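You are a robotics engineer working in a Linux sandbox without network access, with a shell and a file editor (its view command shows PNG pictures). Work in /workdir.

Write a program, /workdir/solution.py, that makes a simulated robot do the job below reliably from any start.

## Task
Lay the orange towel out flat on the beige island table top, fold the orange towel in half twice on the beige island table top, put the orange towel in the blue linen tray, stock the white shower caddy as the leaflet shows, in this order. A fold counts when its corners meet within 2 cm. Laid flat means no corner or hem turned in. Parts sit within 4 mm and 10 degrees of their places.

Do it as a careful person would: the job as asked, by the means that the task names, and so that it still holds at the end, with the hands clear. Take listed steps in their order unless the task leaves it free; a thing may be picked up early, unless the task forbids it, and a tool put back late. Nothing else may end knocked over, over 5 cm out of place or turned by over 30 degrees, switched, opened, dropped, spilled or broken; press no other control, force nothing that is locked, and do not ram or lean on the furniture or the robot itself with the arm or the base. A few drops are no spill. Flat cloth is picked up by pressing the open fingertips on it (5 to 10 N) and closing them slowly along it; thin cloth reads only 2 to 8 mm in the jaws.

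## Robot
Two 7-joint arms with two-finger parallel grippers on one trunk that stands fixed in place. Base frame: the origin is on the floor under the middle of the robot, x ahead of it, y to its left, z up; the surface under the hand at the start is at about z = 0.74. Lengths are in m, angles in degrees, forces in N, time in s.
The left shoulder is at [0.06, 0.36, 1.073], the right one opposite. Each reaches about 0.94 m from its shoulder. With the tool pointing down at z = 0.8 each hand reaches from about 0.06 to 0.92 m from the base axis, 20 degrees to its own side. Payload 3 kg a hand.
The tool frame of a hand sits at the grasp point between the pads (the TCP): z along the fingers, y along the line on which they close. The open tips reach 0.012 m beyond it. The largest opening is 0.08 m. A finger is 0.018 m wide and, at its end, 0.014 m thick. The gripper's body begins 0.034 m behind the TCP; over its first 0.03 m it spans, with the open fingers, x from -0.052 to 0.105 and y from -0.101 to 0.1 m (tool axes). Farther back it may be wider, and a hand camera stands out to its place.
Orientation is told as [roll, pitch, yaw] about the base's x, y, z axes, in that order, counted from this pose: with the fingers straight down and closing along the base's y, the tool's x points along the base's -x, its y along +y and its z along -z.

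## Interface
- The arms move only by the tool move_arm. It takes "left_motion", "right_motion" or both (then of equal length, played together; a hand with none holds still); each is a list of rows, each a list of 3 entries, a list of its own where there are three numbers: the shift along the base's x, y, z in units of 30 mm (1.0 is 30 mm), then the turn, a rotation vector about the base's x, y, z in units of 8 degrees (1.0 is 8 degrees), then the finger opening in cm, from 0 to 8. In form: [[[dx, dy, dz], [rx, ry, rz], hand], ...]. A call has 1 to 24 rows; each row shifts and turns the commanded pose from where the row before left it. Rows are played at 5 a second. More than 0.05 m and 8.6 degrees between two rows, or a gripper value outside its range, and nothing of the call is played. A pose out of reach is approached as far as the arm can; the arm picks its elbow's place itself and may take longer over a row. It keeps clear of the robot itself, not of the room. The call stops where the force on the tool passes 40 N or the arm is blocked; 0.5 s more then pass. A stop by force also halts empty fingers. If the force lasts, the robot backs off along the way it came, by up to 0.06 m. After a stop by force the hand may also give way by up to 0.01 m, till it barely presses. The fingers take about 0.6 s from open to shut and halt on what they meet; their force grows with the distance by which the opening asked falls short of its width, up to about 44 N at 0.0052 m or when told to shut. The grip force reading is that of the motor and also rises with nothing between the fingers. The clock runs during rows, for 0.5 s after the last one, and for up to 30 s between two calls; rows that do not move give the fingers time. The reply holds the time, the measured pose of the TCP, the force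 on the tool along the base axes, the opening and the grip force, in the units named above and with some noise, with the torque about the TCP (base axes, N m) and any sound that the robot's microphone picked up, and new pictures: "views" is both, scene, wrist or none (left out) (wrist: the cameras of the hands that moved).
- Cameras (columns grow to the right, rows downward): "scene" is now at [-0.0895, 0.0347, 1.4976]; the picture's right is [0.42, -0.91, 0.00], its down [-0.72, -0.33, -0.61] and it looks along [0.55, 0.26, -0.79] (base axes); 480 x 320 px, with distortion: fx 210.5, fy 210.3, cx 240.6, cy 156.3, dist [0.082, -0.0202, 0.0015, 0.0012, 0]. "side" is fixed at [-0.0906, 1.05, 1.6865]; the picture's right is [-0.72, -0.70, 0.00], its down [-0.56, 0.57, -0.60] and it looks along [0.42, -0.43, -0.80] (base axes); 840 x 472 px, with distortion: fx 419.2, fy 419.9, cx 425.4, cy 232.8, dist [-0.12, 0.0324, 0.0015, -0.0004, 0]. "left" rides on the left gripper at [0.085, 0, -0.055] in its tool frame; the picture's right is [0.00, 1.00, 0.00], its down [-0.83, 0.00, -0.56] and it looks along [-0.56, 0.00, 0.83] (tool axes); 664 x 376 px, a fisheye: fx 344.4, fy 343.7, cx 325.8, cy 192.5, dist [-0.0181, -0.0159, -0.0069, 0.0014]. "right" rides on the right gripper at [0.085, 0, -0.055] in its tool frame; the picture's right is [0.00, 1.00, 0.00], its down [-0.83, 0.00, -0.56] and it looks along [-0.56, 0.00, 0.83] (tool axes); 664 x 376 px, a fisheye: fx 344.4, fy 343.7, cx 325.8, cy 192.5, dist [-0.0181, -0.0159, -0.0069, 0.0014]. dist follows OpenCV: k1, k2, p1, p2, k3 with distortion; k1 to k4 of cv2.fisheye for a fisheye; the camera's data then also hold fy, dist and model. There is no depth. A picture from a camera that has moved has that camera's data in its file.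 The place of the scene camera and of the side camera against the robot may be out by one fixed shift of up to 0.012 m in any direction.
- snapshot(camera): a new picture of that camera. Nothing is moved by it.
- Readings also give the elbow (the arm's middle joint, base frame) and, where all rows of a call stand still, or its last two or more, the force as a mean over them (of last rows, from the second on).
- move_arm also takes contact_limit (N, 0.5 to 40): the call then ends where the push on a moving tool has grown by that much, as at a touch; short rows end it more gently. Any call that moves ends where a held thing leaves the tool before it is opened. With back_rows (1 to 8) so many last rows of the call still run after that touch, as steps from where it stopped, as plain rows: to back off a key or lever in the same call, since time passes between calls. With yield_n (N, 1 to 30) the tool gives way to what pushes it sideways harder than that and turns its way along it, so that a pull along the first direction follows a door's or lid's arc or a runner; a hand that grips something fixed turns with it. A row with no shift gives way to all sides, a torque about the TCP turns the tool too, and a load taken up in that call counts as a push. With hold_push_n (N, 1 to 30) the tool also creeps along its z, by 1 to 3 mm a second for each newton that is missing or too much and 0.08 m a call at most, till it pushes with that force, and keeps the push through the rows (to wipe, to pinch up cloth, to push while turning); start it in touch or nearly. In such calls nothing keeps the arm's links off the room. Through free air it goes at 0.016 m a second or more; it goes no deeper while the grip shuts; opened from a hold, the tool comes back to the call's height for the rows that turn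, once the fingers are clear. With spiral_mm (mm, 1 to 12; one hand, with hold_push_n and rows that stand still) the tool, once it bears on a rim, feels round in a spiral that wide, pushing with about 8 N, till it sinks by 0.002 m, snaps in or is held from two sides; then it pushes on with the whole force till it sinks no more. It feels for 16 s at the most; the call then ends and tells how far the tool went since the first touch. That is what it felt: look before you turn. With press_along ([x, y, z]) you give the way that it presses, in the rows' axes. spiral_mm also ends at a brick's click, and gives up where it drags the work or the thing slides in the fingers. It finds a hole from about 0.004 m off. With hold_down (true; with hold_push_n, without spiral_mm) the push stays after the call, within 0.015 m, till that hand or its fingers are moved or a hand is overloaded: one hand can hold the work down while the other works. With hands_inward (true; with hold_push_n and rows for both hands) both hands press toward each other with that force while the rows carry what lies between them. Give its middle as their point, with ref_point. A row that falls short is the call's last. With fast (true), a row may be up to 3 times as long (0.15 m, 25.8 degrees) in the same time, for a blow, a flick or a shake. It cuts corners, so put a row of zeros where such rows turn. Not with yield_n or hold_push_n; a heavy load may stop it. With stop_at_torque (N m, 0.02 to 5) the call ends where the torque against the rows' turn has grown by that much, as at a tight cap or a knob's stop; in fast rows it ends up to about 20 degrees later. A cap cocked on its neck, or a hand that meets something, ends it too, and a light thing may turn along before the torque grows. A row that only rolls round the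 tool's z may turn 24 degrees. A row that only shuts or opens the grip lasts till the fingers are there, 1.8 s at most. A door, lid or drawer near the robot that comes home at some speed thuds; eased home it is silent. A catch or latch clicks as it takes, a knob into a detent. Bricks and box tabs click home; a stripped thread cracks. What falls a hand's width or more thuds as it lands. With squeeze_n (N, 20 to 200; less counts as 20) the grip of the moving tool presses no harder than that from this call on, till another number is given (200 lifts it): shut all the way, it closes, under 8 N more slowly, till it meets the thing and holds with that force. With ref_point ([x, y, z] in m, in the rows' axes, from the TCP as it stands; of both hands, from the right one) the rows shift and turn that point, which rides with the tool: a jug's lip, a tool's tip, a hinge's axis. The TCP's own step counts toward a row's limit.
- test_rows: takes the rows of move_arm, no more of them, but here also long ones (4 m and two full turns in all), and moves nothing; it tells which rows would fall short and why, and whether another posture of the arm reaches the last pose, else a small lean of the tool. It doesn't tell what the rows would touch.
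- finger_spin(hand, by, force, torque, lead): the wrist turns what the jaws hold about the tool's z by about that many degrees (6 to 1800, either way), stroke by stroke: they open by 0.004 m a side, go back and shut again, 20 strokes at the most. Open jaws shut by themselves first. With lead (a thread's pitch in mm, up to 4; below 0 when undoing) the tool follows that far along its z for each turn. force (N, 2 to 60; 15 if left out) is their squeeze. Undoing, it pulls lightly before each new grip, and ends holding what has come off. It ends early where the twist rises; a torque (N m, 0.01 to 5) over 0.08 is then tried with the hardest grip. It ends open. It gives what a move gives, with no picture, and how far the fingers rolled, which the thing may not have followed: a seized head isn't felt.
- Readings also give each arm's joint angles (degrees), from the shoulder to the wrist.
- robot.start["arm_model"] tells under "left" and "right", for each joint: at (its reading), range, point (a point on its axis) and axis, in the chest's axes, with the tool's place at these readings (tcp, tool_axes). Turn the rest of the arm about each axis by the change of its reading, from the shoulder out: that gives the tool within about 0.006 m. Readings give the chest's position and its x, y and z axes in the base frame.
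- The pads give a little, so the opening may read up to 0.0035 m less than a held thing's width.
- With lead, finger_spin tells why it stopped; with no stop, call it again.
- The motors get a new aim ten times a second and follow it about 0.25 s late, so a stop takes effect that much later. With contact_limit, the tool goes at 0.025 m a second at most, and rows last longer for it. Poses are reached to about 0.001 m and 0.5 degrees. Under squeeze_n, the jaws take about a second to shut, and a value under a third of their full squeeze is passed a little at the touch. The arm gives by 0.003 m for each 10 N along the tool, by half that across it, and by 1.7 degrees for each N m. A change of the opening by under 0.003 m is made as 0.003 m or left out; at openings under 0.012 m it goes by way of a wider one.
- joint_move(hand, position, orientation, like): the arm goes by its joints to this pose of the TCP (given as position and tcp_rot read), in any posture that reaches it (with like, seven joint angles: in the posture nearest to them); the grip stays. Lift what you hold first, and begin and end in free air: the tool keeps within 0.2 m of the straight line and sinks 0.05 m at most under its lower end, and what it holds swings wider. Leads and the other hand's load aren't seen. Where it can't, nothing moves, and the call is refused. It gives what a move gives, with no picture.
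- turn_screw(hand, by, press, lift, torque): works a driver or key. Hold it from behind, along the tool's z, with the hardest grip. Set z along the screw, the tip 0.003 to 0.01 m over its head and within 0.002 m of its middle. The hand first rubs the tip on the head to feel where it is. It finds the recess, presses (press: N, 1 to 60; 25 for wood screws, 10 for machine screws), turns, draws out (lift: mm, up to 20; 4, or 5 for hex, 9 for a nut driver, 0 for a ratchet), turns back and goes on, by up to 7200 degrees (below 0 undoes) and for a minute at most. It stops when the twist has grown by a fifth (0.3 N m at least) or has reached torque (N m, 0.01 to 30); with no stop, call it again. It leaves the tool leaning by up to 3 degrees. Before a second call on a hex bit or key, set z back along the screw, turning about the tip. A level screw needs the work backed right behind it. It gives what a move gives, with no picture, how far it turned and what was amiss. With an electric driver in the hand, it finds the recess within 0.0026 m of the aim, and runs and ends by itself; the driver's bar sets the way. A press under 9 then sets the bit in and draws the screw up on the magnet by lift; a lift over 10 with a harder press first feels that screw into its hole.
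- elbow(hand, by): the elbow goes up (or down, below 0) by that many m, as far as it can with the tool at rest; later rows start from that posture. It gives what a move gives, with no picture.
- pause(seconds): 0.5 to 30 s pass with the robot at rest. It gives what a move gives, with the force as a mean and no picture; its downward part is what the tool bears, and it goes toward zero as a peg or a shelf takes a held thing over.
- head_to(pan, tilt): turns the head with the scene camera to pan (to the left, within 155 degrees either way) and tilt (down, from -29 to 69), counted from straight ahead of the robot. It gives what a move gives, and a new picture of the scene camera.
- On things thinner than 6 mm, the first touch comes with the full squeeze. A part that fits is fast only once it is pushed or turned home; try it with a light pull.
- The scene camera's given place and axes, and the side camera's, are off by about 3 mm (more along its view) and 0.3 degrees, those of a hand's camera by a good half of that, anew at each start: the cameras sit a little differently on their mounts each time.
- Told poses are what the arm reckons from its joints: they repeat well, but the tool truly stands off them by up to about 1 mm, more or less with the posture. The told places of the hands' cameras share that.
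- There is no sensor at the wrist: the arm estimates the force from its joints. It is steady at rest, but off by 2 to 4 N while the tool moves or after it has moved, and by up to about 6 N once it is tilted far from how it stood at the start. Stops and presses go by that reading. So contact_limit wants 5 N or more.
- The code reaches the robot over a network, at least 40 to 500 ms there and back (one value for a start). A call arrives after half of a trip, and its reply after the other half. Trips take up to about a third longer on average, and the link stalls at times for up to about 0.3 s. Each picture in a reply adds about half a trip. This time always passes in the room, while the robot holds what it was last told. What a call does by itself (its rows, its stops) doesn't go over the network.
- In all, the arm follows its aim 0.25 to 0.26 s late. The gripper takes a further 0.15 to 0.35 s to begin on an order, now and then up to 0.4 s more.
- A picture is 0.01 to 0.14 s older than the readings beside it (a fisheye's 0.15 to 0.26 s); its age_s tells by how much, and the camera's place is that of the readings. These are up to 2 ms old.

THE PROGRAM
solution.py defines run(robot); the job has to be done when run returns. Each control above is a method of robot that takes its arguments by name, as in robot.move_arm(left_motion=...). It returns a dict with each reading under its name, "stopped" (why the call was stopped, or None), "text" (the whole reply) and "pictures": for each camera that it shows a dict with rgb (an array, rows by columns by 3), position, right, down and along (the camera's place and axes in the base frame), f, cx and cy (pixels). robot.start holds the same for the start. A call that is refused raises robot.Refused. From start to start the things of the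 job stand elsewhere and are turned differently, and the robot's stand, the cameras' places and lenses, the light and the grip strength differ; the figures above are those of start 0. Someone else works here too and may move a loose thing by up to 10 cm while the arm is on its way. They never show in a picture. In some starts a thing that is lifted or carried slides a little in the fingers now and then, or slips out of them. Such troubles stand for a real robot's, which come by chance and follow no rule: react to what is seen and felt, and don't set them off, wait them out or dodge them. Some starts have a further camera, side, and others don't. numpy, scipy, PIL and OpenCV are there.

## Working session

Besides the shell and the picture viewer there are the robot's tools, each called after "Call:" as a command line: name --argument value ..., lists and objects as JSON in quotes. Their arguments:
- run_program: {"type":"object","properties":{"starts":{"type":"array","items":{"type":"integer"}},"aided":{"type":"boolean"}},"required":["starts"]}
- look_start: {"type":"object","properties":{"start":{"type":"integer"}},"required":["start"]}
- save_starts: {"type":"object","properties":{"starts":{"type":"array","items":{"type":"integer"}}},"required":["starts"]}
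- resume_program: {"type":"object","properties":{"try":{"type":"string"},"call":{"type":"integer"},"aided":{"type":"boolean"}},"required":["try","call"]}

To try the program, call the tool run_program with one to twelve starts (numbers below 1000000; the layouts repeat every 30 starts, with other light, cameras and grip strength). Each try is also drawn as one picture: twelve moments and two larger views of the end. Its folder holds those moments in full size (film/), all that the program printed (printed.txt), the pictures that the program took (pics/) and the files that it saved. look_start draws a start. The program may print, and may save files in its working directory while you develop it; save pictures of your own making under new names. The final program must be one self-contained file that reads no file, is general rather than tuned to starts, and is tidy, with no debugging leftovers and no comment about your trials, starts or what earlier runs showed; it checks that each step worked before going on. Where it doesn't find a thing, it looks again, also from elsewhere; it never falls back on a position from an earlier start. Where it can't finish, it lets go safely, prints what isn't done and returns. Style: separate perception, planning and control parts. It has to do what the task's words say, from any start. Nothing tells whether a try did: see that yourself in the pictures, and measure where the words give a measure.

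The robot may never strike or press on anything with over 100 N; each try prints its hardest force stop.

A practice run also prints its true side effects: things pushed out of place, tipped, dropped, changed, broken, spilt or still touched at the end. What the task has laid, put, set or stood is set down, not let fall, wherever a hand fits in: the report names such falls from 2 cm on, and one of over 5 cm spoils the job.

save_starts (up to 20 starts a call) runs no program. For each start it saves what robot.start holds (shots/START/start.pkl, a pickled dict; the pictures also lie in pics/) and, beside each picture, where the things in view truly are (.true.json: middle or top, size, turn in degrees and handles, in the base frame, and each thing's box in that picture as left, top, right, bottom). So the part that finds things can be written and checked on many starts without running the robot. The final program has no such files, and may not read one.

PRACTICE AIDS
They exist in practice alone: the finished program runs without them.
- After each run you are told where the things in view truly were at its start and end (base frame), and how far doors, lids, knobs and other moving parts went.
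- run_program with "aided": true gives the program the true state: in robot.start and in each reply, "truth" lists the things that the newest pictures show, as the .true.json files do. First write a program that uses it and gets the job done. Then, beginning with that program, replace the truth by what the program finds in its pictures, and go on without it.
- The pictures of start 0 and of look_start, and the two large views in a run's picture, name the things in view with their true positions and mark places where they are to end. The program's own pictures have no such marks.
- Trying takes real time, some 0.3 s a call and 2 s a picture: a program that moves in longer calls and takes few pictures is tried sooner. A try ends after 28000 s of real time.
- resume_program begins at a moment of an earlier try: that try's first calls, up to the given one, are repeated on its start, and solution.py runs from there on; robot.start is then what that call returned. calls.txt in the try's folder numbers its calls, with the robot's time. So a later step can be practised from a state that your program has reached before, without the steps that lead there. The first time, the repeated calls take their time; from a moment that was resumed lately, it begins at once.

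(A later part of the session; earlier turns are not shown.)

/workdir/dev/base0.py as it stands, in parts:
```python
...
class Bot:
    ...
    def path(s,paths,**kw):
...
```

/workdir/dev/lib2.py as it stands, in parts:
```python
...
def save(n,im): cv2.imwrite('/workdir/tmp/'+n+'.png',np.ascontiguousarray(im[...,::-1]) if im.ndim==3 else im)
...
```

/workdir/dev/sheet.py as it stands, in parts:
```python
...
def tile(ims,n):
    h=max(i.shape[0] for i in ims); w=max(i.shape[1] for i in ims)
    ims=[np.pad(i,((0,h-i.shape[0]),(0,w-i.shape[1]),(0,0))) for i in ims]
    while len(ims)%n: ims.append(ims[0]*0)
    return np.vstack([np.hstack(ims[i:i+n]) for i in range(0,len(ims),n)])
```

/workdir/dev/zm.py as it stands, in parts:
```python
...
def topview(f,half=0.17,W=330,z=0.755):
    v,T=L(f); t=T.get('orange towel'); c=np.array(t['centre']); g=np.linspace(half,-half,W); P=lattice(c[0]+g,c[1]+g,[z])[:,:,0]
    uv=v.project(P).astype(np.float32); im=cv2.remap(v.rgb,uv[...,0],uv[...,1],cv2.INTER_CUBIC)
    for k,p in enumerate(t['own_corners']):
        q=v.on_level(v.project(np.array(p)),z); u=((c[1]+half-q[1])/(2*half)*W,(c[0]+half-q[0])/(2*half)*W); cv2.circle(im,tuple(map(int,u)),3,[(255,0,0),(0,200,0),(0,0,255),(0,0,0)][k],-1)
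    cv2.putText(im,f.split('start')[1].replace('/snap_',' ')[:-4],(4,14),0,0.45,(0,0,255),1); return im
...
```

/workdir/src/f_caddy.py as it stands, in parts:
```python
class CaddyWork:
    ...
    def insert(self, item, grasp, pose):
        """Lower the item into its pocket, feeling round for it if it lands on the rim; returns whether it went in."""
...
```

```bash
cd /workdir; cat src/d_arms.py src/g_run.py src/z_dev.py; cat dev/x4.py dev/full.py; ls
```

```text
# ======================================================================================================
# Control
# ======================================================================================================

OPEN, SHUT = 0.08, 0.0
EASY_POSTURES = {LEFT: [0, 0, 0, 110, 0, 70, 0], RIGHT: [45, 10, 0, 110, 0, 60, 0]}


class Arms:
    """The robot's two arms, driven by poses."""

    def __init__(self, robot):
        self.robot, self.reading = robot, robot.start
        self.grips = {hand: OPEN if self.opening(hand) > 0.02 else SHUT for hand in INWARD}
        self.mounts = {hand: np.zeros(6) for hand in INWARD}
        self.tones = dict.fromkeys(INWARD)

    def pose(self, hand):
        roll, pitch, yaw = self.reading[hand + "_tcp_rot"]
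        return np.array(self.reading[hand + "_position"], float), tool(yaw, pitch, roll)

    def place(self, hand):
        return self.pose(hand)[0]

    def opening(self, hand):
        return self.reading[hand + "_opening"]

    def holds(self, hand):
        return self.grips[hand] == SHUT and self.opening(hand) > 0.002

    def is_wound(self, hand):
        """Whether the elbow has drifted far to a side, or the wrist has flipped."""
        angles = self.reading[hand + "_joint angles"]
        return abs(angles[2]) > 45 or abs(angles[4]) > 135

    def _call(self, control, **arguments):
        try:
            return getattr(self.robot, control)(**arguments)
        except self.robot.Refused as refusal:
            raise Trouble(f"{control} was refused: {refusal}") from refusal

    def _rows(self, hand, poses, grips):
        return [[((b[0] - a[0]) / 0.03).tolist(), (turn_between(a[1], b[1]) / 8).tolist(), float(grip) * 100]
                for a, b, grip in zip([self.pose(hand), *poses], poses, grips)]

    def _play(self, rows, **options):
        """Play the rows of one or both hands; returns why they were stopped, or None."""
        for first in range(0, len(next(iter(rows.values()))), 24):
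            self.reading = self._call("move_arm", **options,
                                      **{hand + "_motion": own[first:first + 24] for hand, own in rows.items()})
            if self.reading["stopped"]:
                break
        return self.reading["stopped"]

    def move(self, *goals, step=0.045, grip=None, within=0.025, **options):
        """Go through the goals, each a dict of hands and poses.  Returns whether a contact limit ended it."""
        hands = list(goals[0])
        paths = {hand: [self.pose(hand)] for hand in hands}
        for goal in goals:
            count = max(rows_needed(hand, paths[hand][-1], goal[hand], step, 8.2) for hand in hands)
            for hand in hands:
                paths[hand] += rows_between(hand, paths[hand][-1], goal[hand], count)
        if grip is not None:
            self.grips.update(dict.fromkeys(hands, grip))
        holding = [hand for hand in hands if self.holds(hand) and grip is None]
        stop = self._play({hand: self._rows(hand, path[1:], itertools.repeat(self.grips[hand]))
                           for hand, path in paths.items()}, **options)
        for hand in holding:
            if not self.holds(hand):
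                raise Trouble(f"the {hand} hand lost what it held")
        if stop and "contact_limit" in options and "as was asked" in stop:
            return True
        if stop:
            raise Trouble(stop)
        for hand in hands:
            if norm(self.place(hand) - goals[-1][hand][0]) > within:
                raise Trouble(f"the {hand} hand fell short of its goal")
        return False

    def follow(self, hand, *poses, **options):
        return self.move(*({hand: pose} for pose in poses), **options)

    def fingers(self, hands, grips, **options):
        """Stand still for one row for each of the openings."""
        self.grips.update(dict.fromkeys(hands, grips[-1]))
        return self._play({hand: self._rows(hand, [self.pose(hand)] * len(grips), grips) for hand in hands}, **options)

    def open_aside(self, hand, opening, shift, **options):
        """Open the fingers bit by bit while the hand shifts, so that one of them stays where it is."""
        (place, rotation), shares = self.pose(hand), np.arange(1, 13) / 12
        self.grips[hand] = opening
        grips = self.opening(hand) + shares * (opening - self.opening(hand))
        self._play({hand: self._rows(hand, [(place + shift * share, rotation) for share in shares], grips)}, **options)

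    def wait(self, hand, rows):
        self.fingers([hand], [self.grips[hand]] * rows)

    def travel(self, goal, height=0.92, **options):
        """Go to the goal by way of a height at which the hands clear everything on the table."""
        def lifted(poses):
            return {hand: raised(pose, max(0.0, height - pose[0][2])) for hand, pose in poses.items()}

        start = {hand: self.pose(hand) for hand in goal}
        stops = [lifted(poses) for poses in (start, goal) if any(pose[0][2] < height - 0.005 for pose in poses.values())]
        self.move(*stops, goal, **options)

    def unwind(self, hand, pose, height=0.95):
        """Go to a pose in free air, bringing the elbow and the wrist back to an easy posture."""
        self.travel({hand: raised(self.pose(hand), max(0.0, height - self.place(hand)[2]))}, within=0.1)
        angles = Rotation.from_matrix(pose[1] @ tool()).as_euler("xyz", degrees=True)
        try:
            self.reading = self._call("joint_move", hand=hand, position=pose[0].tolist(), orientation=angles.tolist(),
                                      like=EASY_POSTURES[hand])
        except Trouble:
            self.follow(hand, pose, within=0.1)

    def withdraw(self, poses):
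        """Open the hands and take them clear of everything, as far as they will go."""
        for hand, pose in poses.items():
            try:
                self.fingers([hand], [OPEN] * 2)
                self.travel({hand: pose}, within=0.1)
            except Trouble as trouble:
                print(f"The {hand} hand did not get to its rest: {trouble}")

    def reaches(self, hand, poses):
        """Whether the arm would get through these poses from where it stands."""
        path = [self.pose(hand)]
        for pose in poses:
            path += rows_between(hand, path[-1], pose, rows_needed(hand, path[-1], pose, 1.0, 75.0))
        rows = self._rows(hand, path[1:25], itertools.repeat(self.grips[hand]))
        return "every row is in reach" in self._call("test_rows", **{hand + "_motion": rows})["text"]

    def look(self, hand):
        picture = self._call("snapshot", camera=hand)["pictures"][hand]
        view = View(picture, self.opening(hand), self.mounts[hand], self.tones[hand])
        self.tones[hand] = view.tone
        return view

    def look_from(self, hand, pose, **options):
        self.travel({hand: pose}, within=0.1, **options)
        self.wait(hand, 1)
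        return self.look(hand)


def survey_table(arms, near=()):
    """Find the tray and the table's front edge."""
    for ahead, aside in (*near, (0.52, -0.1), (0.5, 0.2), (0.55, -0.45), (0.7, -0.2)):
        target = np.array([ahead, aside, TRAY_RIM_Z])
        try:
            for _ in range(3):
                outline = Outline(arms.look_from(RIGHT, viewpoint(RIGHT, target, 90, 0.42), grip=OPEN), "blue", TRAY_RIM_Z)
                if norm(outline.middle - target) < 0.05 and not outline.hidden.any():
                    tray = Rectangle(outline)
                    if np.abs(tray.size - TRAY_SIZE).max() < 0.02:
                        return Table(front_edge(outline.view, tray), tray)
                target = outline.middle
        except Trouble as trouble:
            print(f"Looking again for the tray: {trouble}")
    raise Trouble("the linen tray was not found")


# ======================================================================================================
# The job
# ======================================================================================================

def run(robot):
    """Do the job; print whatever part of it is left undone."""
    arms = Arms(robot)
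    try:
        table = survey_table(arms)
    except Trouble as trouble:
        print(f"Nothing is done: {trouble}")
        return
    towel, caddy = TowelWork(arms, table), CaddyWork(arms, table)
    for step in (caddy.clear_lane, towel.do, caddy.do):
        try:
            step()
        except Trouble as trouble:
            print(f"Not done: {trouble}")
    arms.withdraw({hand: table.rest(hand) for hand in INWARD})

# ---------------- dev ----------------
import os, pickle, time, traceback, functools
np.set_printoptions(precision=3, suppress=True, linewidth=200)
_log = open('log.txt', 'w'); _T0 = time.time()
START = int(os.getcwd().split('start')[-1]) if 'start' in os.getcwd() else 0
def print(*a): _log.write(' '.join(str(x) for x in a) + '\n'); _log.flush()
class Spy:
    def __init__(s, r): s.r = r; s.start = r.start; s.Refused = r.Refused; s.n = 0; s.truth = {}; s.last = r.start; s.tag = ''
    def __getattr__(s, name):
        def call(**kw):
            out = getattr(s.r, name)(**kw); s.n += 1
            if 'time' in out and 'left_position' in out: s.last = out
            if name in ('move_arm', 'joint_move'):
                hs = [h for h in ('left', 'right') if h + '_motion' in kw or kw.get('hand') == h]
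                print(f'  {s.n} t={out["time"]:.0f}', name[0], {k: v for k, v in kw.items() if 'motion' not in k and name == 'move_arm'} or '',
                      *[f'{h[0]}: {out[h+"_position"]} {out[h+"_tcp_rot"]} F{out[h+"_ft_force"]} o={out[h+"_opening"]} j={[round(j) for j in out[h+"_joint angles"]]}' for h in hs], (out['stopped'] or '')[:90])
                extra = [l for l in out['text'].split('\n') if not l.startswith(('time', 'left_', 'right_', 'chest', 'head', 'stopped', 'truth', 'stops so')) and l.strip() and 'joints allow' not in l]
                if extra and not out['stopped']: print('    TEXT', ' | '.join(extra)[:300])
            if name == 'test_rows': print(f'  {s.n} test', out['text'][:200])
            if out.get('pictures'):
                cam = next(iter(out['pictures'])); tr = {t['name']: t for t in out.get('truth') or [] if 'centre' in t}; s.truth.update(tr)
                pickle.dump(dict(pictures=dict(out['pictures']), truth=out.get('truth'), opening=s.last.get(cam + '_opening'), reading={k: v for k, v in s.last.items() if k.startswith(('left', 'right'))}, mount=np.array(ARMS[0].mounts[cam]) if ARMS and cam in ('left', 'right') else None), open(f'snap_{s.n:03d}_{cam}_{s.tag}.pkl', 'wb'))
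                t = tr.get('orange towel')
                print(f'  {s.n} snap {cam} {s.tag}', *( [t['own_corners'], t['lies_open'], t['top_z']] if t and s.tag[:2] != 'c_' else []))
            return out
        return call
ARMS = []; SPY = []
def brief(v):
    if isinstance(v, Corner): return f"C({v.tip[:2]} {v.inward:.0f} {v.flaw:.0f})"
    if isinstance(v, Rectangle): return f'Rect(mid={v.middle[:2]} yaw={v.yaw:.1f} size={v.size*1000} ext={v.extent*1000} gaps={v.corner_gaps*1000} bulge={v.bulge*1000:.1f} whole={v.whole})'
    if isinstance(v, Outline): return f'Outline(mid={v.middle[:2]} area={v.area/0.141:.3f} hidden={v.hidden.sum()})'
    if isinstance(v, Item): return v.colour
    if isinstance(v, Table): return f'Table(edge={v.edge:.4f} lane={v.lane:.4f} {brief(v.tray)})'
    if isinstance(v, tuple) and len(v) == 2 and getattr(v[1], 'shape', 0) == (3, 3):
        return f'P({np.round(v[0],4).tolist()} z={np.round(v[1][:,2],2).tolist()} x={heading(v[1][:,0]):.1f})'
    if isinstance(v, dict): return '{' + ', '.join(f'{brief(k)}: {brief(x)}' for k, x in v.items()) + '}'
    if isinstance(v, (list, tuple)): return '[' + ', '.join(brief(x) for x in v[:8]) + ']'
    if isinstance(v, float): return f'{v:.4f}'
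    return str(v) if isinstance(v, (np.ndarray, str, int, type(None))) else type(v).__name__
def trace(cls, prefix=''):
    for name, f in list(vars(cls).items()):
        if callable(f) and not name.startswith('_') and not isinstance(f, staticmethod):
            def w(self, *a, _f=f, _n=name, **k):
                old = SPY[0].tag; SPY[0].tag = prefix + _n
                print(f'> {_n}', *map(brief, a), *[f'{x}={brief(y)}' for x, y in k.items()], f'real={time.time()-_T0:.0f}')
                try: r = _f(self, *a, **k)
                except Trouble as e: print(f'! {_n}: {e}'); raise
                finally: SPY[0].tag = old
                if r is not None: print(f'< {_n}', brief(r))
                return r
            setattr(cls, name, w)
_init = Arms.__init__
def _i(self, robot): _init(self, robot); ARMS.append(self)
Arms.__init__ = _i
trace(TowelWork)
if 'CaddyWork' in globals(): trace(CaddyWork, 'c_')
def rect(o):
    try: r = Rectangle(o); print('RECT', brief(r)); return r
    except Trouble as e: print('RECT none')
_real_run = globals().get('run')
def run(robot):
    spy = Spy(robot); SPY.append(spy)
    try: (globals().get('trial') or _real_run)(spy)
    except Exception: print(traceback.format_exc())
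    print('END', spy.last['time'], f'real={time.time()-_T0:.0f}')
def tru(item, pose):
    t = SPY[0].truth.get(item.name)
    return f' vs true {((pose[0]-t["centre"])*1e3).round(1)} t{t["tilt"]} y{t["yaw"]}' if t and pose is not None else ''
def spyfn(name, say):
    f = globals()[name]
    def w(*a, **k):
        t0 = time.process_time(); r = f(*a, **k); print(f'= {name}', say(r, *a, **k), f'cpu={time.process_time()-t0:.1f}'); return r
    globals()[name] = w
spyfn('refine_item', lambda r, it, *a: f'{it.colour} {brief(r)}{tru(it, r)}')
spyfn('held_pose', lambda r, it, p, g, *a: f'{it.colour} {"SAME" if r is p else "SLIP"} {brief(r)}{tru(it, r)}' + (f' shift {(g[1].T@(r[0]-p[0])*1e3).round(1)} turn {(g[1].T@turn_between(p[1], r[1])).round(1)}' if r else ''))
spyfn('pose_in_pocket', lambda r, it, c, *a: f'{it.colour} ' + (f'h={(r[0]-seat(it, c)[0])[2]*1e3:.1f} z={r[1][:,2].round(2)}' if r else 'None') + tru(it, seat(it, c)))
spyfn('fit_caddy', lambda r, c, *a, **k: (f'{brief(r[0])} moved {((r[0][0]-c[0])*1e3).round(1)} true {SPY[0].truth.get("white shower caddy", {}).get("centre")}' if r else 'None'))
spyfn('find_items', lambda r, *a: ''.join(f'\n=    {i.colour} {brief(p)}{tru(i, p)}' for i, p in r.items()))
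_brief = brief
def brief(v):
    if isinstance(v, Transfer): return f'T({v.item.colour} c={v.cost:.1f} {brief(v.grasp)} pick={ang(v.pick)} drop={ang(v.drop)})'
    if isinstance(v, Grasp): return f'G({(v.pose[0]*1e3).round(1)} w={v.width*1e3:.0f})'
    if isinstance(v, list) and v and isinstance(v[0], (Transfer, Grasp, Solid, View)): return f'[{len(v)}]'
    if isinstance(v, np.ndarray) and v.size > 9: return 'pts'
    return _brief(v)
def ang(p): return f'{p[0].round(4).tolist()}{np.round(Rotation.from_matrix(p[1]@tool()).as_euler("xyz", degrees=True)).astype(int).tolist()}'
_look = TowelWork.look
def look(self, *a, **k):
    o = _look(self, *a, **k); rect(o); print('CORNERS', [(c.tip[:2].round(3).tolist(), round(c.inward), round(c.flaw)) for c in o.corners()]); return o
TowelWork.look = look
_td = TowelWork.take_diagonal
def td(self, *a, **k):
    if SPY[0].last['time'] > 200: raise RuntimeError('enough')
    return _td(self, *a, **k)
TowelWork.take_diagonal = td
def trial(robot):
    arms = Arms(robot); table = survey_table(arms); print(brief(table))
    TowelWork(arms, table).do()
_look = TowelWork.look
def look(self, *a, **k):
    o = _look(self, *a, **k); rect(o); print('CORNERS', [(c.tip[:2].round(3).tolist(), round(c.inward), round(c.flaw)) for c in o.corners()]); return o
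TowelWork.look = look

LIMIT=[1e9]
_mv = Arms.move
def mv(self, *a, **k):
    if SPY[0].last['time'] > LIMIT[0]: raise RuntimeError('enough')
    return _mv(self, *a, **k)
Arms.move = mv
def guard(cls, name, secs):
    f = getattr(cls, name)
    def w(self): LIMIT[0] = SPY[0].last['time'] + secs; return f(self)
    setattr(cls, name, w)
guard(CaddyWork, 'clear_lane', 220); guard(TowelWork, 'do', 470); guard(CaddyWork, 'do', 430)
__pycache__
dev
mk.sh
mr.sh
pics
runs
shots
solution.py
src
start0
tmp
```

```bash
cd /workdir; cat dev/lg.sh dev/fl.sh; dev/lg.sh 044 189,195,190,209,197,201 'RECT|snap . *(left|right) look|snap.*look|^> (pull_in|take_diag|take_corners|lay_tow|draw_over|slide)|^!' 330
```

```text
#!/bin/bash
# lg.sh RUN starts pattern width
for s in ${2//,/ }; do echo "== $s"; grep -hE "$3|Error" runs/$1_start$s/log.txt | sed 's/real=.*//' | cut -c1-${4:-150}; done
#!/bin/bash
# fl.sh RUN [starts] : one-line flow of each try
for d in $(ls -d runs/$1_start* | sort -V); do s=${d##*start}; if [ -n "$2" ] && [[ ",$2," != *",$s,"* ]]; then continue; fi
echo -n "$s: "; grep -hE "^> (take_diagonal|take_corners|lay_toward_robot|draw_over_edge|fold|turn_quarter|put_in_tray|take_lowest_corner)|^(Laying|Beginning)|^< lay_flat|Error|^END" $d/log.txt | sed -E 's/real=.*//; s/> take_diagonal.*/DIAG/; s/> take_lowest.*/low/; s/> take_corners.*/corners/; s/> lay_toward.*/trail/; s/> draw_over.*/draw/; s/> fold.*/FOLD/; s/> turn_q.*/turn/; s/> put_in.*/TRAY/; s/< lay_flat.*/FLAT/; s/(Laying the towel flat, once more|Beginning again with the towel): (.{1,60}).*/[\2]/' | tr '\n' ' '; echo; done
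== 189
  39 snap left look [[0.516, 0.32, 0.742], [0.643, 0.255, 0.752], [0.636, 0.3, 0.773], [0.398, 0.368, 0.743]] 0.24 0.806
RECT Rect(mid=[0.531 0.34 ] yaw=2.1 size=[208.553 164.821] ext=[263.791 193.999] gaps=[50.586  4.175 20.127  9.058] bulge=49.6 whole=True)
> take_diagonal Outline(mid=[0.509 0.34 ] area=0.235 hidden=0) 
> draw_over_edge [45, 0] 
> pull_in 
  88 snap left look [[0.271, 0.148, 0.688], [0.27, 0.443, 0.675], [0.678, 0.439, 0.751], [0.675, 0.149, 0.745]] 0.85 0.752
RECT Rect(mid=[0.473 0.299] yaw=-0.3 size=[394.067 287.882] ext=[400.543 297.001] gaps=[0.537 0.354 1.51  1.645] bulge=8.8 whole=True)
> slide [0.621 0.295 0.   ] [0.725 0.302 0.   ] 0 
  95 snap left look [[0.307, 0.148, 0.743], [0.297, 0.442, 0.743], [0.774, 0.447, 0.746], [0.78, 0.157, 0.746]] 0.97 0.755
RECT Rect(mid=[0.534 0.301] yaw=1.6 size=[470.41  292.005] ext=[476.959 295.406] gaps=[4.314 1.041 5.324 0.191] bulge=16.1 whole=True)
> take_corners {left: C([0.295 0.441] -44 7), right: C([0.306 0.151] 46 4)} -45 
> lay_toward_robot 
  115 snap left look [[0.324, 0.145, 0.758], [0.326, 0.431, 0.755], [0.559, 0.444, 0.747], [0.544, 0.147, 0.745]] 0.58 0.787
RECT Rect(mid=[0.418 0.302] yaw=-2.4 size=[270.043 295.176] ext=[280.536 317.314] gaps=[4.992 4.97  3.144 3.57 ] bulge=18.0 whole=True)
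> take_corners {left: C([0.556 0.443] -136 8), right: C([0.541 0.15 ] 130 6)} 45 
> draw_over_edge 45 
> pull_in 
  138 snap left look [[0.272, 0.145, 0.688], [0.277, 0.441, 0.688], [0.681, 0.441, 0.751], [0.678, 0.154, 0.745]] 0.86 0.757
RECT Rect(mid=[0.473 0.298] yaw=-0.2 size=[396.22  287.409] ext=[404.464 298.098] gaps=[1.046 2.855 2.218 2.551] bulge=7.7 whole=True)
> slide [0.621 0.297 0.   ] [0.725 0.302 0.   ] 0 
  145 snap left look [[0.305, 0.147, 0.743], [0.3, 0.441, 0.743], [0.774, 0.45, 0.745], [0.78, 0.16, 0.746]] 1.0 0.754
RECT Rect(mid=[0.534 0.302] yaw=1.6 size=[470.533 293.17 ] ext=[477.218 295.588] gaps=[3.185 2.012 2.932 4.911] bulge=14.8 whole=True)
> take_corners {left: C([0.299 0.44 ] -44 7), right: C([0.307 0.149] 49 5)} -45 
> lay_toward_robot 
  167 snap left look [[0.326, 0.159, 0.769], [0.323, 0.437, 0.755], [0.554, 0.446, 0.747], [0.546, 0.15, 0.745]] 0.58 0.781
RECT Rect(mid=[0.414 0.303] yaw=-2.0 size=[271.198 295.133] ext=[276.16  305.766] gaps=[2.788 3.036 4.53  2.118] bulge=7.5 whole=True)
> take_corners {left: C([0.55  0.446] -133 5), right: C([0.542 0.152] 132 5)} 45 
> draw_over_edge 45 
> pull_in 
  190 snap left look [[0.268, 0.15, 0.687], [0.274, 0.447, 0.688], [0.686, 0.437, 0.753], [0.679, 0.153, 0.745]] 0.86 0.756
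RECT Rect(mid=[0.475 0.298] yaw=-0.5 size=[396.614 288.479] ext=[409.618 296.95 ] gaps=[2.205 3.432 1.664 1.202] bulge=10.5 whole=True)
> slide [0.624 0.295 0.   ] [0.725 0.302 0.   ] 0 
  197 snap left look [[0.304, 0.148, 0.743], [0.298, 0.444, 0.743], [0.775, 0.451, 0.748], [0.779, 0.16, 0.746]] 1.0 0.753
RECT Rect(mid=[0.53  0.303] yaw=1.2 size=[470.471 293.194] ext=[478.521 295.747] gaps=[2.833 2.657 2.695 2.423] bulge=13.4 whole=True)
> take_corners {left: C([0.295 0.445] -44 7), right: C([0.302 0.152] 48 6)} -45 
> lay_toward_robot 
  219 snap left look [[0.327, 0.155, 0.766], [0.338, 0.439, 0.755], [0.556, 0.447, 0.748], [0.549, 0.15, 0.746]] 0.61 0.771
RECT Rect(mid=[0.409 0.303] yaw=-1.4 size=[287.542 295.38 ] ext=[291.712 307.334] gaps=[0.509 3.555 2.579 6.778] bulge=8.3 whole=True)
> take_corners {left: C([0.554 0.446] -136 8), right: C([0.546 0.154] 134 7)} 45 
> draw_over_edge 45 
> pull_in 
    if SPY[0].last['time'] > LIMIT[0]: raise RuntimeError('enough')
RuntimeError: enough
== 195
  37 snap left look [[0.516, 0.32, 0.742], [0.643, 0.255, 0.752], [0.636, 0.3, 0.773], [0.398, 0.368, 0.743]] 0.24 0.806
RECT Rect(mid=[0.53  0.338] yaw=1.8 size=[209.546 165.063] ext=[264.075 193.582] gaps=[51.342  4.063 19.917 11.756] bulge=48.5 whole=True)
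> take_diagonal Outline(mid=[0.508 0.339] area=0.236 hidden=0) 
> draw_over_edge [45, 0] 
> pull_in 
  86 snap left look [[0.262, 0.152, 0.683], [0.27, 0.443, 0.673], [0.674, 0.437, 0.745], [0.672, 0.152, 0.747]] 0.84 0.75
RECT Rect(mid=[0.471 0.297] yaw=-0.1 size=[388.755 285.642] ext=[398.788 296.303] gaps=[0.314 0.995 3.351 2.297] bulge=7.5 whole=True)
> slide [0.616 0.296 0.   ] [0.722 0.299 0.   ] 0 
  93 snap left look [[0.303, 0.149, 0.743], [0.292, 0.442, 0.743], [0.761, 0.443, 0.746], [0.77, 0.149, 0.748]] 0.99 0.755
RECT Rect(mid=[0.533 0.295] yaw=0.8 size=[474.759 292.791] ext=[477.487 297.038] gaps=[6.673 1.973 9.408 1.443] bulge=7.0 whole=True)
> take_corners {left: C([0.295 0.437] -45 1), right: C([0.304 0.149] 45 8)} -45 
> lay_toward_robot 
  113 snap left look [[0.27, 0.166, 0.74], [0.299, 0.43, 0.749], [0.552, 0.432, 0.743], [0.532, 0.135, 0.743]] 0.57 0.781
RECT Rect(mid=[0.409 0.292] yaw=-4.5 size=[269.313 294.956] ext=[280.869 304.096] gaps=[0.325 2.552 4.388 7.759] bulge=10.0 whole=True)
> take_corners {left: C([0.55  0.429] -138 4), right: C([0.53  0.136] 130 3)} 45 
! take_corners: the right hand lost what it held
  126 snap left look [[0.479, 0.209, 0.743], [0.656, 0.3, 0.752], [0.389, 0.343, 0.743], [0.524, 0.282, 0.763]] 0.28 0.805
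RECT Rect(mid=[0.524 0.266] yaw=10.7 size=[214.634 161.081] ext=[293.816 189.193] gaps=[27.897 19.122  5.324  0.847] bulge=46.0 whole=True)
> take_diagonal Outline(mid=[0.509 0.274] area=0.264 hidden=0) 
> draw_over_edge [45, 0] 
> pull_in 
  175 snap left look [[0.263, 0.113, 0.732], [0.284, 0.4, 0.677], [0.674, 0.434, 0.76], [0.637, 0.176, 0.743]] 0.83 0.774
RECT Rect(mid=[0.474 0.286] yaw=1.6 size=[397.992 274.913] ext=[417.425 311.774] gaps=[ 6.329 23.385  5.947 11.487] bulge=36.8 whole=True)
> slide [0.625 0.295 0.   ] [0.722 0.299 0.   ] 0 
  182 snap left look [[0.32, 0.125, 0.743], [0.295, 0.414, 0.743], [0.767, 0.441, 0.754], [0.731, 0.18, 0.743]] 0.98 0.762
RECT Rect(mid=[0.54  0.279] yaw=3.4 size=[473.656 291.916] ext=[477.956 296.176] gaps=[ 9.459 31.375  0.504  1.08 ] bulge=22.8 whole=True)
> take_diagonal Outline(mid=[0.538 0.282] area=0.967 hidden=0) 
! take_short_hem: the corner next to the held one does not show
  227 snap left look [[0.605, 0.296, 0.743], [0.557, 0.382, 0.743], [0.516, 0.329, 0.783], [0.404, 0.256, 0.749]] 0.26 0.799
RECT Rect(mid=[0.51  0.341] yaw=-19.8 size=[208.982 189.738] ext=[237.092 237.617] gaps=[ 8.86   1.135 17.347 80.188] bulge=59.2 whole=True)
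> take_diagonal Outline(mid=[0.497 0.33 ] area=0.247 hidden=0) 
> draw_over_edge [45, 0] 
    if SPY[0].last['time'] > LIMIT[0]: raise RuntimeError('enough')
RuntimeError: enough
== 190
  37 snap left look [[0.616, 0.27, 0.742], [0.743, 0.206, 0.752], [0.735, 0.25, 0.773], [0.498, 0.318, 0.743]] 0.24 0.806
RECT Rect(mid=[0.631 0.29 ] yaw=2.0 size=[206.221 165.461] ext=[264.463 194.529] gaps=[49.445  4.721 19.438 13.733] bulge=51.0 whole=True)
> take_diagonal Outline(mid=[0.608 0.29 ] area=0.236 hidden=0) 
> draw_over_edge [45, 0] 
> pull_in 
  92 snap left look [[0.35, 0.334, 0.676], [0.383, 0.373, 0.606], [0.712, 0.38, 0.746], [0.711, 0.144, 0.743]] 0.53 0.775
RECT Rect(mid=[0.535 0.276] yaw=-0.9 size=[316.746 212.937] ext=[338.499 248.309] gaps=[25.466  1.376  2.537  5.71 ] bulge=30.9 whole=True)
> slide [0.65  0.265 0.   ] [0.823 0.251 0.   ] 0 
  99 snap left look [[0.46, 0.294, 0.755], [0.39, 0.327, 0.743], [0.864, 0.368, 0.747], [0.887, 0.131, 0.743]] 0.66 0.773
RECT Rect(mid=[0.634 0.255] yaw=3.4 size=[452.386 192.39 ] ext=[476.075 242.626] gaps=[25.002 10.132  3.204  8.335] bulge=44.4 whole=True)
> take_diagonal Outline(mid=[0.632 0.248] area=0.635 hidden=0) 
! take_short_hem: the right hand lost what it held
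  128 snap left look [[0.541, 0.318, 0.762], [0.475, 0.263, 0.749], [0.636, 0.162, 0.743], [0.69, 0.272, 0.743]] 0.23 0.814
RECT Rect(mid=[0.629 0.252] yaw=-5.6 size=[223.674 133.553] ext=[270.915 179.303] gaps=[24.501  5.005 17.248 17.737] bulge=43.9 whole=True)
> take_diagonal Outline(mid=[0.609 0.246] area=0.221 hidden=0) 
> draw_over_edge [45, 0] 
> pull_in 
  177 snap left look [[0.373, 0.42, 0.607], [0.36, 0.131, 0.589], [0.69, 0.106, 0.746], [0.71, 0.39, 0.747]] 0.7 0.751
RECT Rect(mid=[0.538 0.258] yaw=-1.7 size=[323.943 287.939] ext=[332.958 293.081] gaps=[4.693 8.999 5.177 3.038] bulge=8.3 whole=True)
> slide [0.65  0.255 0.   ] [0.823 0.251 0.   ] 0 
  186 snap left look [[0.402, 0.412, 0.745], [0.391, 0.12, 0.753], [0.857, 0.098, 0.746], [0.875, 0.39, 0.747]] 1.0 0.753
RECT Rect(mid=[0.634 0.257] yaw=-2.3 size=[475.576 291.457] ext=[479.956 295.386] gaps=[0.869 9.58  5.353 1.054] bulge=8.4 whole=True)
> take_corners {left: C([0.402 0.411] -47 12), right: C([0.388 0.121] 40 14)} -45 
> lay_toward_robot 
! lay_toward_robot: the right hand lost what it held
  203 snap left look [[0.464, 0.285, 0.745], [0.625, 0.251, 0.753], [0.651, 0.192, 0.743], [0.604, 0.252, 0.743]] 0.28 0.789
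RECT Rect(mid=[0.633 0.194] yaw=8.3 size=[230.327 153.312] ext=[288.877 197.879] gaps=[44.751 16.605 26.697  9.84 ] bulge=52.3 whole=True)
> take_diagonal Outline(mid=[0.619 0.204] area=0.267 hidden=0) 
    if SPY[0].last['time'] > LIMIT[0]: raise RuntimeError('enough')
RuntimeError: enough
== 209
  40 snap right look [[0.666, -0.03, 0.742], [0.793, -0.094, 0.752], [0.786, -0.05, 0.773], [0.548, 0.018, 0.743]] 0.24 0.806
RECT Rect(mid=[ 0.684 -0.01 ] yaw=3.4 size=[204.846 168.628] ext=[262.705 197.751] gaps=[49.062  2.499 17.908 12.374] bulge=51.3 whole=True)
> take_diagonal Outline(mid=[ 0.66  -0.012] area=0.242 hidden=0) 
! take_short_hem: the hands do not hold the two ends of a diagonal
  68 snap right look [[0.668, 0.057, 0.743], [0.542, 0.081, 0.779], [0.698, -0.135, 0.743], [0.549, -0.189, 0.798]] 0.35 0.812
RECT Rect(mid=[ 0.636 -0.049] yaw=-0.8 size=[203.49  249.669] ext=[243.019 295.501] gaps=[16.343 52.763 21.138  6.761] bulge=38.0 whole=True)
> take_diagonal Outline(mid=[ 0.638 -0.053] area=0.358 hidden=0) 
> draw_over_edge [45, 0] 
> pull_in 
  151 snap right look [[0.407, 0.094, 0.686], [0.429, -0.124, 0.691], [0.824, -0.18, 0.744], [0.808, 0.109, 0.748]] 0.77 0.772
RECT Rect(mid=[ 0.627 -0.032] yaw=0.6 size=[400.805 249.64 ] ext=[413.2   285.885] gaps=[ 4.933  0.915 12.622  2.69 ] bulge=24.8 whole=True)
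> slide [ 0.735 -0.028  0.   ] [ 0.83 -0.05  0.  ] 0 
  158 snap right look [[0.412, 0.095, 0.741], [0.413, -0.121, 0.732], [0.858, -0.202, 0.744], [0.881, 0.09, 0.749]] 0.88 0.772
RECT Rect(mid=[ 0.65  -0.037] yaw=-2.9 size=[466.207 254.102] ext=[477.887 291.389] gaps=[4.729 6.373 5.892 9.284] bulge=24.6 whole=True)
> slide [ 0.792 -0.046  0.   ] [ 0.83 -0.05  0.  ] 0 
  165 snap right look [[0.449, 0.098, 0.746], [0.444, -0.117, 0.743], [0.89, -0.207, 0.744], [0.918, 0.086, 0.749]] 0.87 0.772
RECT Rect(mid=[ 0.683 -0.037] yaw=-3.4 size=[474.01  254.851] ext=[479.006 293.333] gaps=[2.861 7.596 4.328 8.264] bulge=27.4 whole=True)
> take_corners {left: C([0.451 0.095] -46 8), right: C([ 0.443 -0.153] 44 16)} -45 
> lay_toward_robot 
  181 snap left look [[0.458, 0.06, 0.775], [0.458, -0.191, 0.765], [0.689, -0.222, 0.75], [0.69, 0.072, 0.749]] 0.5 0.799
RECT Rect(mid=[ 0.575 -0.075] yaw=0.2 size=[237.535 292.362] ext=[244.509 296.434] gaps=[2.829 6.76  5.265 1.643] bulge=5.9 whole=True)
> take_diagonal Outline(mid=[ 0.572 -0.074] area=0.492 hidden=0) 
> draw_over_edge [45, 0] 
> pull_in 
  230 snap right look [[0.802, 0.106, 0.743], [0.837, -0.149, 0.743], [0.436, 0.045, 0.753], [0.41, 0.036, 0.659]] 0.59 0.772
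RECT Rect(mid=[ 0.617 -0.026] yaw=4.0 size=[393.857 196.39 ] ext=[443.176 253.898] gaps=[37.876  1.821  2.613 18.637] bulge=40.9 whole=True)
> slide [ 0.724 -0.021  0.   ] [ 0.83 -0.05  0.  ] 0 
  237 snap right look [[0.871, 0.086, 0.743], [0.902, -0.175, 0.743], [0.499, 0.021, 0.754], [0.406, 0.012, 0.737]] 0.64 0.773
RECT Rect(mid=[ 0.659 -0.046] yaw=4.3 size=[449.172 194.781] ext=[478.359 258.621] gaps=[38.386  4.598  2.719 17.374] bulge=48.7 whole=True)
> slide [ 0.793 -0.041  0.   ] [ 0.83 -0.05  0.  ] 0 
  244 snap right look [[0.903, 0.078, 0.743], [0.935, -0.183, 0.743], [0.532, 0.013, 0.754], [0.438, 0.004, 0.743]] 0.64 0.773
RECT Rect(mid=[ 0.693 -0.054] yaw=4.1 size=[446.772 193.446] ext=[480.147 258.409] gaps=[36.326  4.059  3.046 19.534] bulge=48.9 whole=True)
> take_diagonal Outline(mid=[ 0.686 -0.055] area=0.623 hidden=0) 
    if SPY[0].last['time'] > LIMIT[0]: raise RuntimeError('enough')
RuntimeError: enough
== 197
  39 snap left c_look
  42 snap left c_look
  50 snap left c_look
  78 snap left look [[0.566, 0.32, 0.742], [0.693, 0.255, 0.752], [0.686, 0.3, 0.773], [0.448, 0.368, 0.743]] 0.24 0.806
RECT Rect(mid=[0.583 0.339] yaw=1.9 size=[206.578 165.417] ext=[265.246 195.173] gaps=[49.366  3.989 19.656 13.715] bulge=51.8 whole=True)
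> take_diagonal Outline(mid=[0.56 0.34] area=0.237 hidden=0) 
> draw_over_edge [45, 0] 
! hang: the right hand lost what it held
! draw_over_edge: the right hand lost what it held
  124 snap left look [[0.596, 0.281, 0.743], [0.612, 0.356, 0.743], [0.37, 0.294, 0.743], [0.645, 0.326, 0.766]] 0.29 0.794
RECT Rect(mid=[0.536 0.244] yaw=2.2 size=[251.836 180.656] ext=[316.826 209.186] gaps=[76.765  7.758 13.033 32.655] bulge=60.4 whole=True)
> take_diagonal Outline(mid=[0.531 0.25 ] area=0.275 hidden=0) 
> draw_over_edge [45, 0] 
> pull_in 
  173 snap left look [[0.672, 0.438, 0.748], [0.657, 0.157, 0.743], [0.337, 0.164, 0.609], [0.315, 0.457, 0.617]] 0.71 0.75
RECT Rect(mid=[0.494 0.302] yaw=-1.5 size=[329.269 286.718] ext=[343.202 290.874] gaps=[1.993 4.724 0.317 1.325] bulge=8.5 whole=True)
> slide [0.607 0.299 0.   ] [0.772 0.3   0.   ] 0 
  180 snap left look [[0.823, 0.445, 0.747], [0.814, 0.153, 0.743], [0.343, 0.159, 0.743], [0.347, 0.454, 0.747]] 1.0 0.75
RECT Rect(mid=[0.583 0.303] yaw=-1.1 size=[475.584 292.09 ] ext=[478.528 295.05 ] gaps=[2.367 6.757 1.195 0.281] bulge=6.8 whole=True)
  193 snap left look [[0.442, 0.454, 0.743], [0.439, 0.157, 0.746], [0.439, 0.154, 0.751], [0.44, 0.452, 0.753]] 0.5 0.767
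RECT Rect(mid=[0.554 0.298] yaw=0.0 size=[236.311 286.735] ext=[246.415 298.567] gaps=[3.083 0.984 7.329 4.018] bulge=11.9 whole=False)
> slide [0.554 0.298 0.746] [0.532 0.32  0.   ] -89.9908 89.9908 layers=2 
  202 snap left look [[0.369, 0.23, 0.743], [0.659, 0.186, 0.746], [0.661, 0.185, 0.752], [0.37, 0.227, 0.753]] 0.5 0.754
RECT Rect(mid=[0.53 0.32] yaw=-8.0 size=[292.304 235.595] ext=[299.22  243.299] gaps=[4.316 3.108 5.857 2.88 ] bulge=6.7 whole=True)
  215 snap left look [[0.437, 0.168, 0.753], [0.439, 0.17, 0.745], [0.449, 0.17, 0.743], [0.468, 0.156, 0.763]] 0.27 0.775
RECT Rect(mid=[0.515 0.28 ] yaw=-0.3 size=[159.717 242.252] ext=[162.104 252.298] gaps=[8.868 7.153 6.506 6.889] bulge=7.7 whole=True)
  233 snap right look [[0.655, -0.057, 0.756], [0.656, -0.055, 0.75], [0.647, -0.049, 0.747], [0.661, -0.026, 0.767]] 0.27 0.78
RECT Rect(mid=[0.536 0.007] yaw=7.5 size=[235.286 156.49 ] ext=[241.086 162.002] gaps=[5.508 8.113 1.265 4.023] bulge=7.2 whole=True)
  260 snap left c_look
  263 snap left c_look
  269 snap left c_look
  275 snap left c_look
  279 snap left c_look
  282 snap left c_look
  285 snap left c_look
  291 snap left c_look
  298 snap left c_look
  301 snap left c_look
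! approach: the blue shower gel bottle is not where it was
! transfer: the blue shower gel bottle is not where it was
  328 snap left c_look
  331 snap left c_look
  338 snap left c_look
  345 snap left c_look
  348 snap left c_look
  354 snap left c_look
  360 snap left c_look
  364 snap left c_look
  367 snap left c_look
  373 snap left c_look
  379 snap left c_look
  383 snap left c_look
  386 snap left c_look
  392 snap left c_look
  398 snap left c_look
  402 snap left c_look
  405 snap left c_look
  411 snap left c_look
  417 snap left c_look
  421 snap left c_look
  424 snap left c_look
  430 snap left c_look
  436 snap left c_look
== 201
  34 snap left look [[0.566, 0.22, 0.742], [0.693, 0.155, 0.752], [0.686, 0.2, 0.773], [0.448, 0.268, 0.743]] 0.24 0.806
RECT Rect(mid=[0.582 0.238] yaw=2.3 size=[207.266 165.368] ext=[264.491 195.131] gaps=[49.784  4.305 19.902 11.456] bulge=50.8 whole=True)
> take_diagonal Outline(mid=[0.559 0.239] area=0.236 hidden=0) 
> draw_over_edge [45, 0] 
> pull_in 
  89 snap left look [[0.35, 0.03, 0.743], [0.316, 0.32, 0.708], [0.751, 0.341, 0.746], [0.711, 0.063, 0.749]] 0.83 0.774
RECT Rect(mid=[0.529 0.208] yaw=1.2 size=[409.846 265.462] ext=[438.532 309.184] gaps=[10.92   8.315  3.476 15.157] bulge=39.2 whole=True)
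> slide [0.691 0.204 0.   ] [0.773 0.202 0.   ] 0 
  96 snap left look [[0.417, 0.028, 0.743], [0.356, 0.312, 0.743], [0.832, 0.34, 0.746], [0.798, 0.047, 0.746]] 0.89 0.787
RECT Rect(mid=[0.596 0.202] yaw=2.9 size=[443.335 275.61 ] ext=[475.861 305.746] gaps=[27.68  22.277  6.885 13.785] bulge=26.5 whole=True)
> take_diagonal Outline(mid=[0.594 0.187] area=0.867 hidden=0) 
> draw_over_edge [45, 0] 
> pull_in 
  147 snap left look [[0.314, 0.041, 0.725], [0.314, 0.337, 0.706], [0.752, 0.341, 0.75], [0.759, 0.055, 0.743]] 0.92 0.752
RECT Rect(mid=[0.539 0.197] yaw=1.0 size=[422.467 286.08 ] ext=[433.779 295.516] gaps=[3.36  1.497 0.581 4.728] bulge=8.0 whole=True)
> slide [0.7   0.197 0.   ] [0.773 0.202 0.   ] 0 
  154 snap left look [[0.351, 0.049, 0.743], [0.344, 0.343, 0.743], [0.819, 0.348, 0.748], [0.826, 0.054, 0.743]] 1.0 0.748
RECT Rect(mid=[0.584 0.199] yaw=0.6 size=[476.59  292.275] ext=[480.606 296.684] gaps=[6.25  0.646 1.16  3.172] bulge=5.3 whole=True)
  167 snap left look [[0.438, 0.062, 0.749], [0.444, 0.356, 0.748], [0.447, 0.358, 0.743], [0.439, 0.059, 0.743]] 0.49 0.782
RECT Rect(mid=[0.554 0.199] yaw=-0.6 size=[235.123 281.485] ext=[239.941 292.835] gaps=[4.154 2.512 7.099 2.27 ] bulge=7.8 whole=False)
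> slide [0.554 0.199 0.746] [0.533 0.222 0.   ] -90.5586 90.5586 layers=2 
  174 snap left look [[0.654, 0.087, 0.749], [0.367, 0.138, 0.748], [0.367, 0.142, 0.743], [0.657, 0.087, 0.743]] 0.49 0.78
RECT Rect(mid=[0.527 0.223] yaw=-9.3 size=[290.048 235.419] ext=[295.697 241.337] gaps=[6.731 2.856 5.554 7.522] bulge=8.5 whole=True)
  189 snap left look [[0.447, 0.078, 0.743], [0.461, 0.074, 0.76], [0.432, 0.088, 0.752], [0.436, 0.078, 0.748]] 0.27 0.778
RECT Rect(mid=[0.518 0.194] yaw=-3.4 size=[157.478 242.717] ext=[162.464 249.303] gaps=[ 6.927  4.378 15.908  7.233] bulge=11.0 whole=True)
  209 snap right look [[0.607, -0.137, 0.747], [0.658, -0.132, 0.765], [0.647, -0.161, 0.75], [0.653, -0.151, 0.747]] 0.27 0.777
RECT Rect(mid=[ 0.536 -0.09 ] yaw=2.7 size=[235.461 158.603] ext=[243.669 164.143] gaps=[ 5.005 10.523  4.451  6.653] bulge=8.1 whole=True)
  240 snap left c_look
  243 snap left c_look
  249 snap left c_look
  255 snap left c_look
  259 snap left c_look
  262 snap left c_look
  268 snap left c_look
  274 snap left c_look
  278 snap left c_look
  281 snap left c_look
  287 snap left c_look
  293 snap left c_look
  297 snap left c_look
  300 snap left c_look
  306 snap left c_look
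  312 snap left c_look
  316 snap left c_look
  319 snap left c_look
  325 snap left c_look
  331 snap left c_look
  335 snap left c_look
  338 snap left c_look
  344 snap left c_look
  350 snap left c_look
```

```bash
cd /workdir; cat dev/zm.py | head -40; cat dev/lib2.py | head -50; ls runs/044_start189 | head -50
```

```text
import sys,re; sys.path.insert(0,'/workdir/dev')
from lib2 import *
# zm.py RUN starts 'idx list of look snaps (python slice)' ncols [half size m] : top views centred on the towel, with true corners
def topview(f,half=0.17,W=330,z=0.755):
    v,T=L(f); t=T.get('orange towel'); c=np.array(t['centre']); g=np.linspace(half,-half,W); P=lattice(c[0]+g,c[1]+g,[z])[:,:,0]
    uv=v.project(P).astype(np.float32); im=cv2.remap(v.rgb,uv[...,0],uv[...,1],cv2.INTER_CUBIC)
    for k,p in enumerate(t['own_corners']):
        q=v.on_level(v.project(np.array(p)),z); u=((c[1]+half-q[1])/(2*half)*W,(c[0]+half-q[0])/(2*half)*W); cv2.circle(im,tuple(map(int,u)),3,[(255,0,0),(0,200,0),(0,0,255),(0,0,0)][k],-1)
    cv2.putText(im,f.split('start')[1].replace('/snap_',' ')[:-4],(4,14),0,0.45,(0,0,255),1); return im
if __name__=='__main__':
  ims=[]
  for s in sys.argv[2].split(','):
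    d=glob.glob(f'/workdir/runs/{sys.argv[1]}_start{s}')[0]; log=open(d+'/log.txt').read().split('\n'); fs=[]; last=None
    for l in log:
        m=re.match(r'\s+(\d+) snap \w+ look',l)
        if m: last=glob.glob(d+f'/snap_{int(m[1]):03d}_*')[0]
        if re.match(r'[<!] measure',l): fs.append(last)
    ims+=[topview(f,float(sys.argv[5]) if len(sys.argv)>5 else 0.17) for f in eval(f'fs[{sys.argv[3]}]')]
  save('a',tile(ims,int(sys.argv[4])))
import sys,time,glob,pickle,re
exec(''.join(open(f).read() for f in sorted(glob.glob('/workdir/src/[a-c]_*.py'))))
np.set_printoptions(precision=3,suppress=True,linewidth=200)
def save(n,im): cv2.imwrite('/workdir/tmp/'+n+'.png',np.ascontiguousarray(im[...,::-1]) if im.ndim==3 else im)
def L(f,mount=None):
    r=pickle.load(open(f,'rb')); m=mount if mount is not None else r.get('mount'); m=np.zeros(6) if m is None else m
    v=View(next(iter(r['pictures'].values())),r.get('opening') or 0.08,m); v.rec=r
    return v,{t['name']:t for t in r.get('truth') or [] if 'centre' in t}
from sheet import tile
calls.txt
film
film.png
log.txt
pics
printed.txt
snap_003_right_.pkl
snap_006_right_.pkl
snap_011_left_c_survey.pkl
snap_014_left_c_survey.pkl
snap_017_left_c_survey.pkl
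snap_020_left_c_survey.pkl
snap_023_left_c_survey.pkl
snap_026_left_c_survey.pkl
snap_029_left_c_locate_caddy.pkl
snap_032_left_c_locate_caddy.pkl
snap_035_left_c_locate_caddy.pkl
snap_039_left_look.pkl
snap_049_right_take_lowest_corner.pkl
snap_053_right_take_lowest_corner.pkl
snap_068_left_take_short_hem.pkl
snap_088_left_look.pkl
snap_095_left_look.pkl
snap_115_left_look.pkl
snap_138_left_look.pkl
snap_145_left_look.pkl
snap_167_left_look.pkl
snap_190_left_look.pkl
snap_197_left_look.pkl
snap_219_left_look.pkl
solution.py
```

```bash
cd /workdir; cat > dev/tv.py <<'E'
import sys; sys.path.insert(0,'/workdir/dev')
from zm import *
# tv.py ncols half W run_start:call ...  top views with outline
ims=[]
for a in sys.argv[4:]:
    rs,c=a.split(':'); r,s=rs.split('_'); f=glob.glob(f'/workdir/runs/{r}_start{s}/snap_{int(c):03d}_*')[0]
    ims.append(topview(f,float(sys.argv[2]),int(sys.argv[3]),0.745))
save('a',tile(ims,int(sys.argv[1])))
E
python dev/tv.py 3 0.28 520 044_189:88 044_189:95 044_189:145 044_195:93 044_190:186 044_209:165
```

```text
(no output)
```

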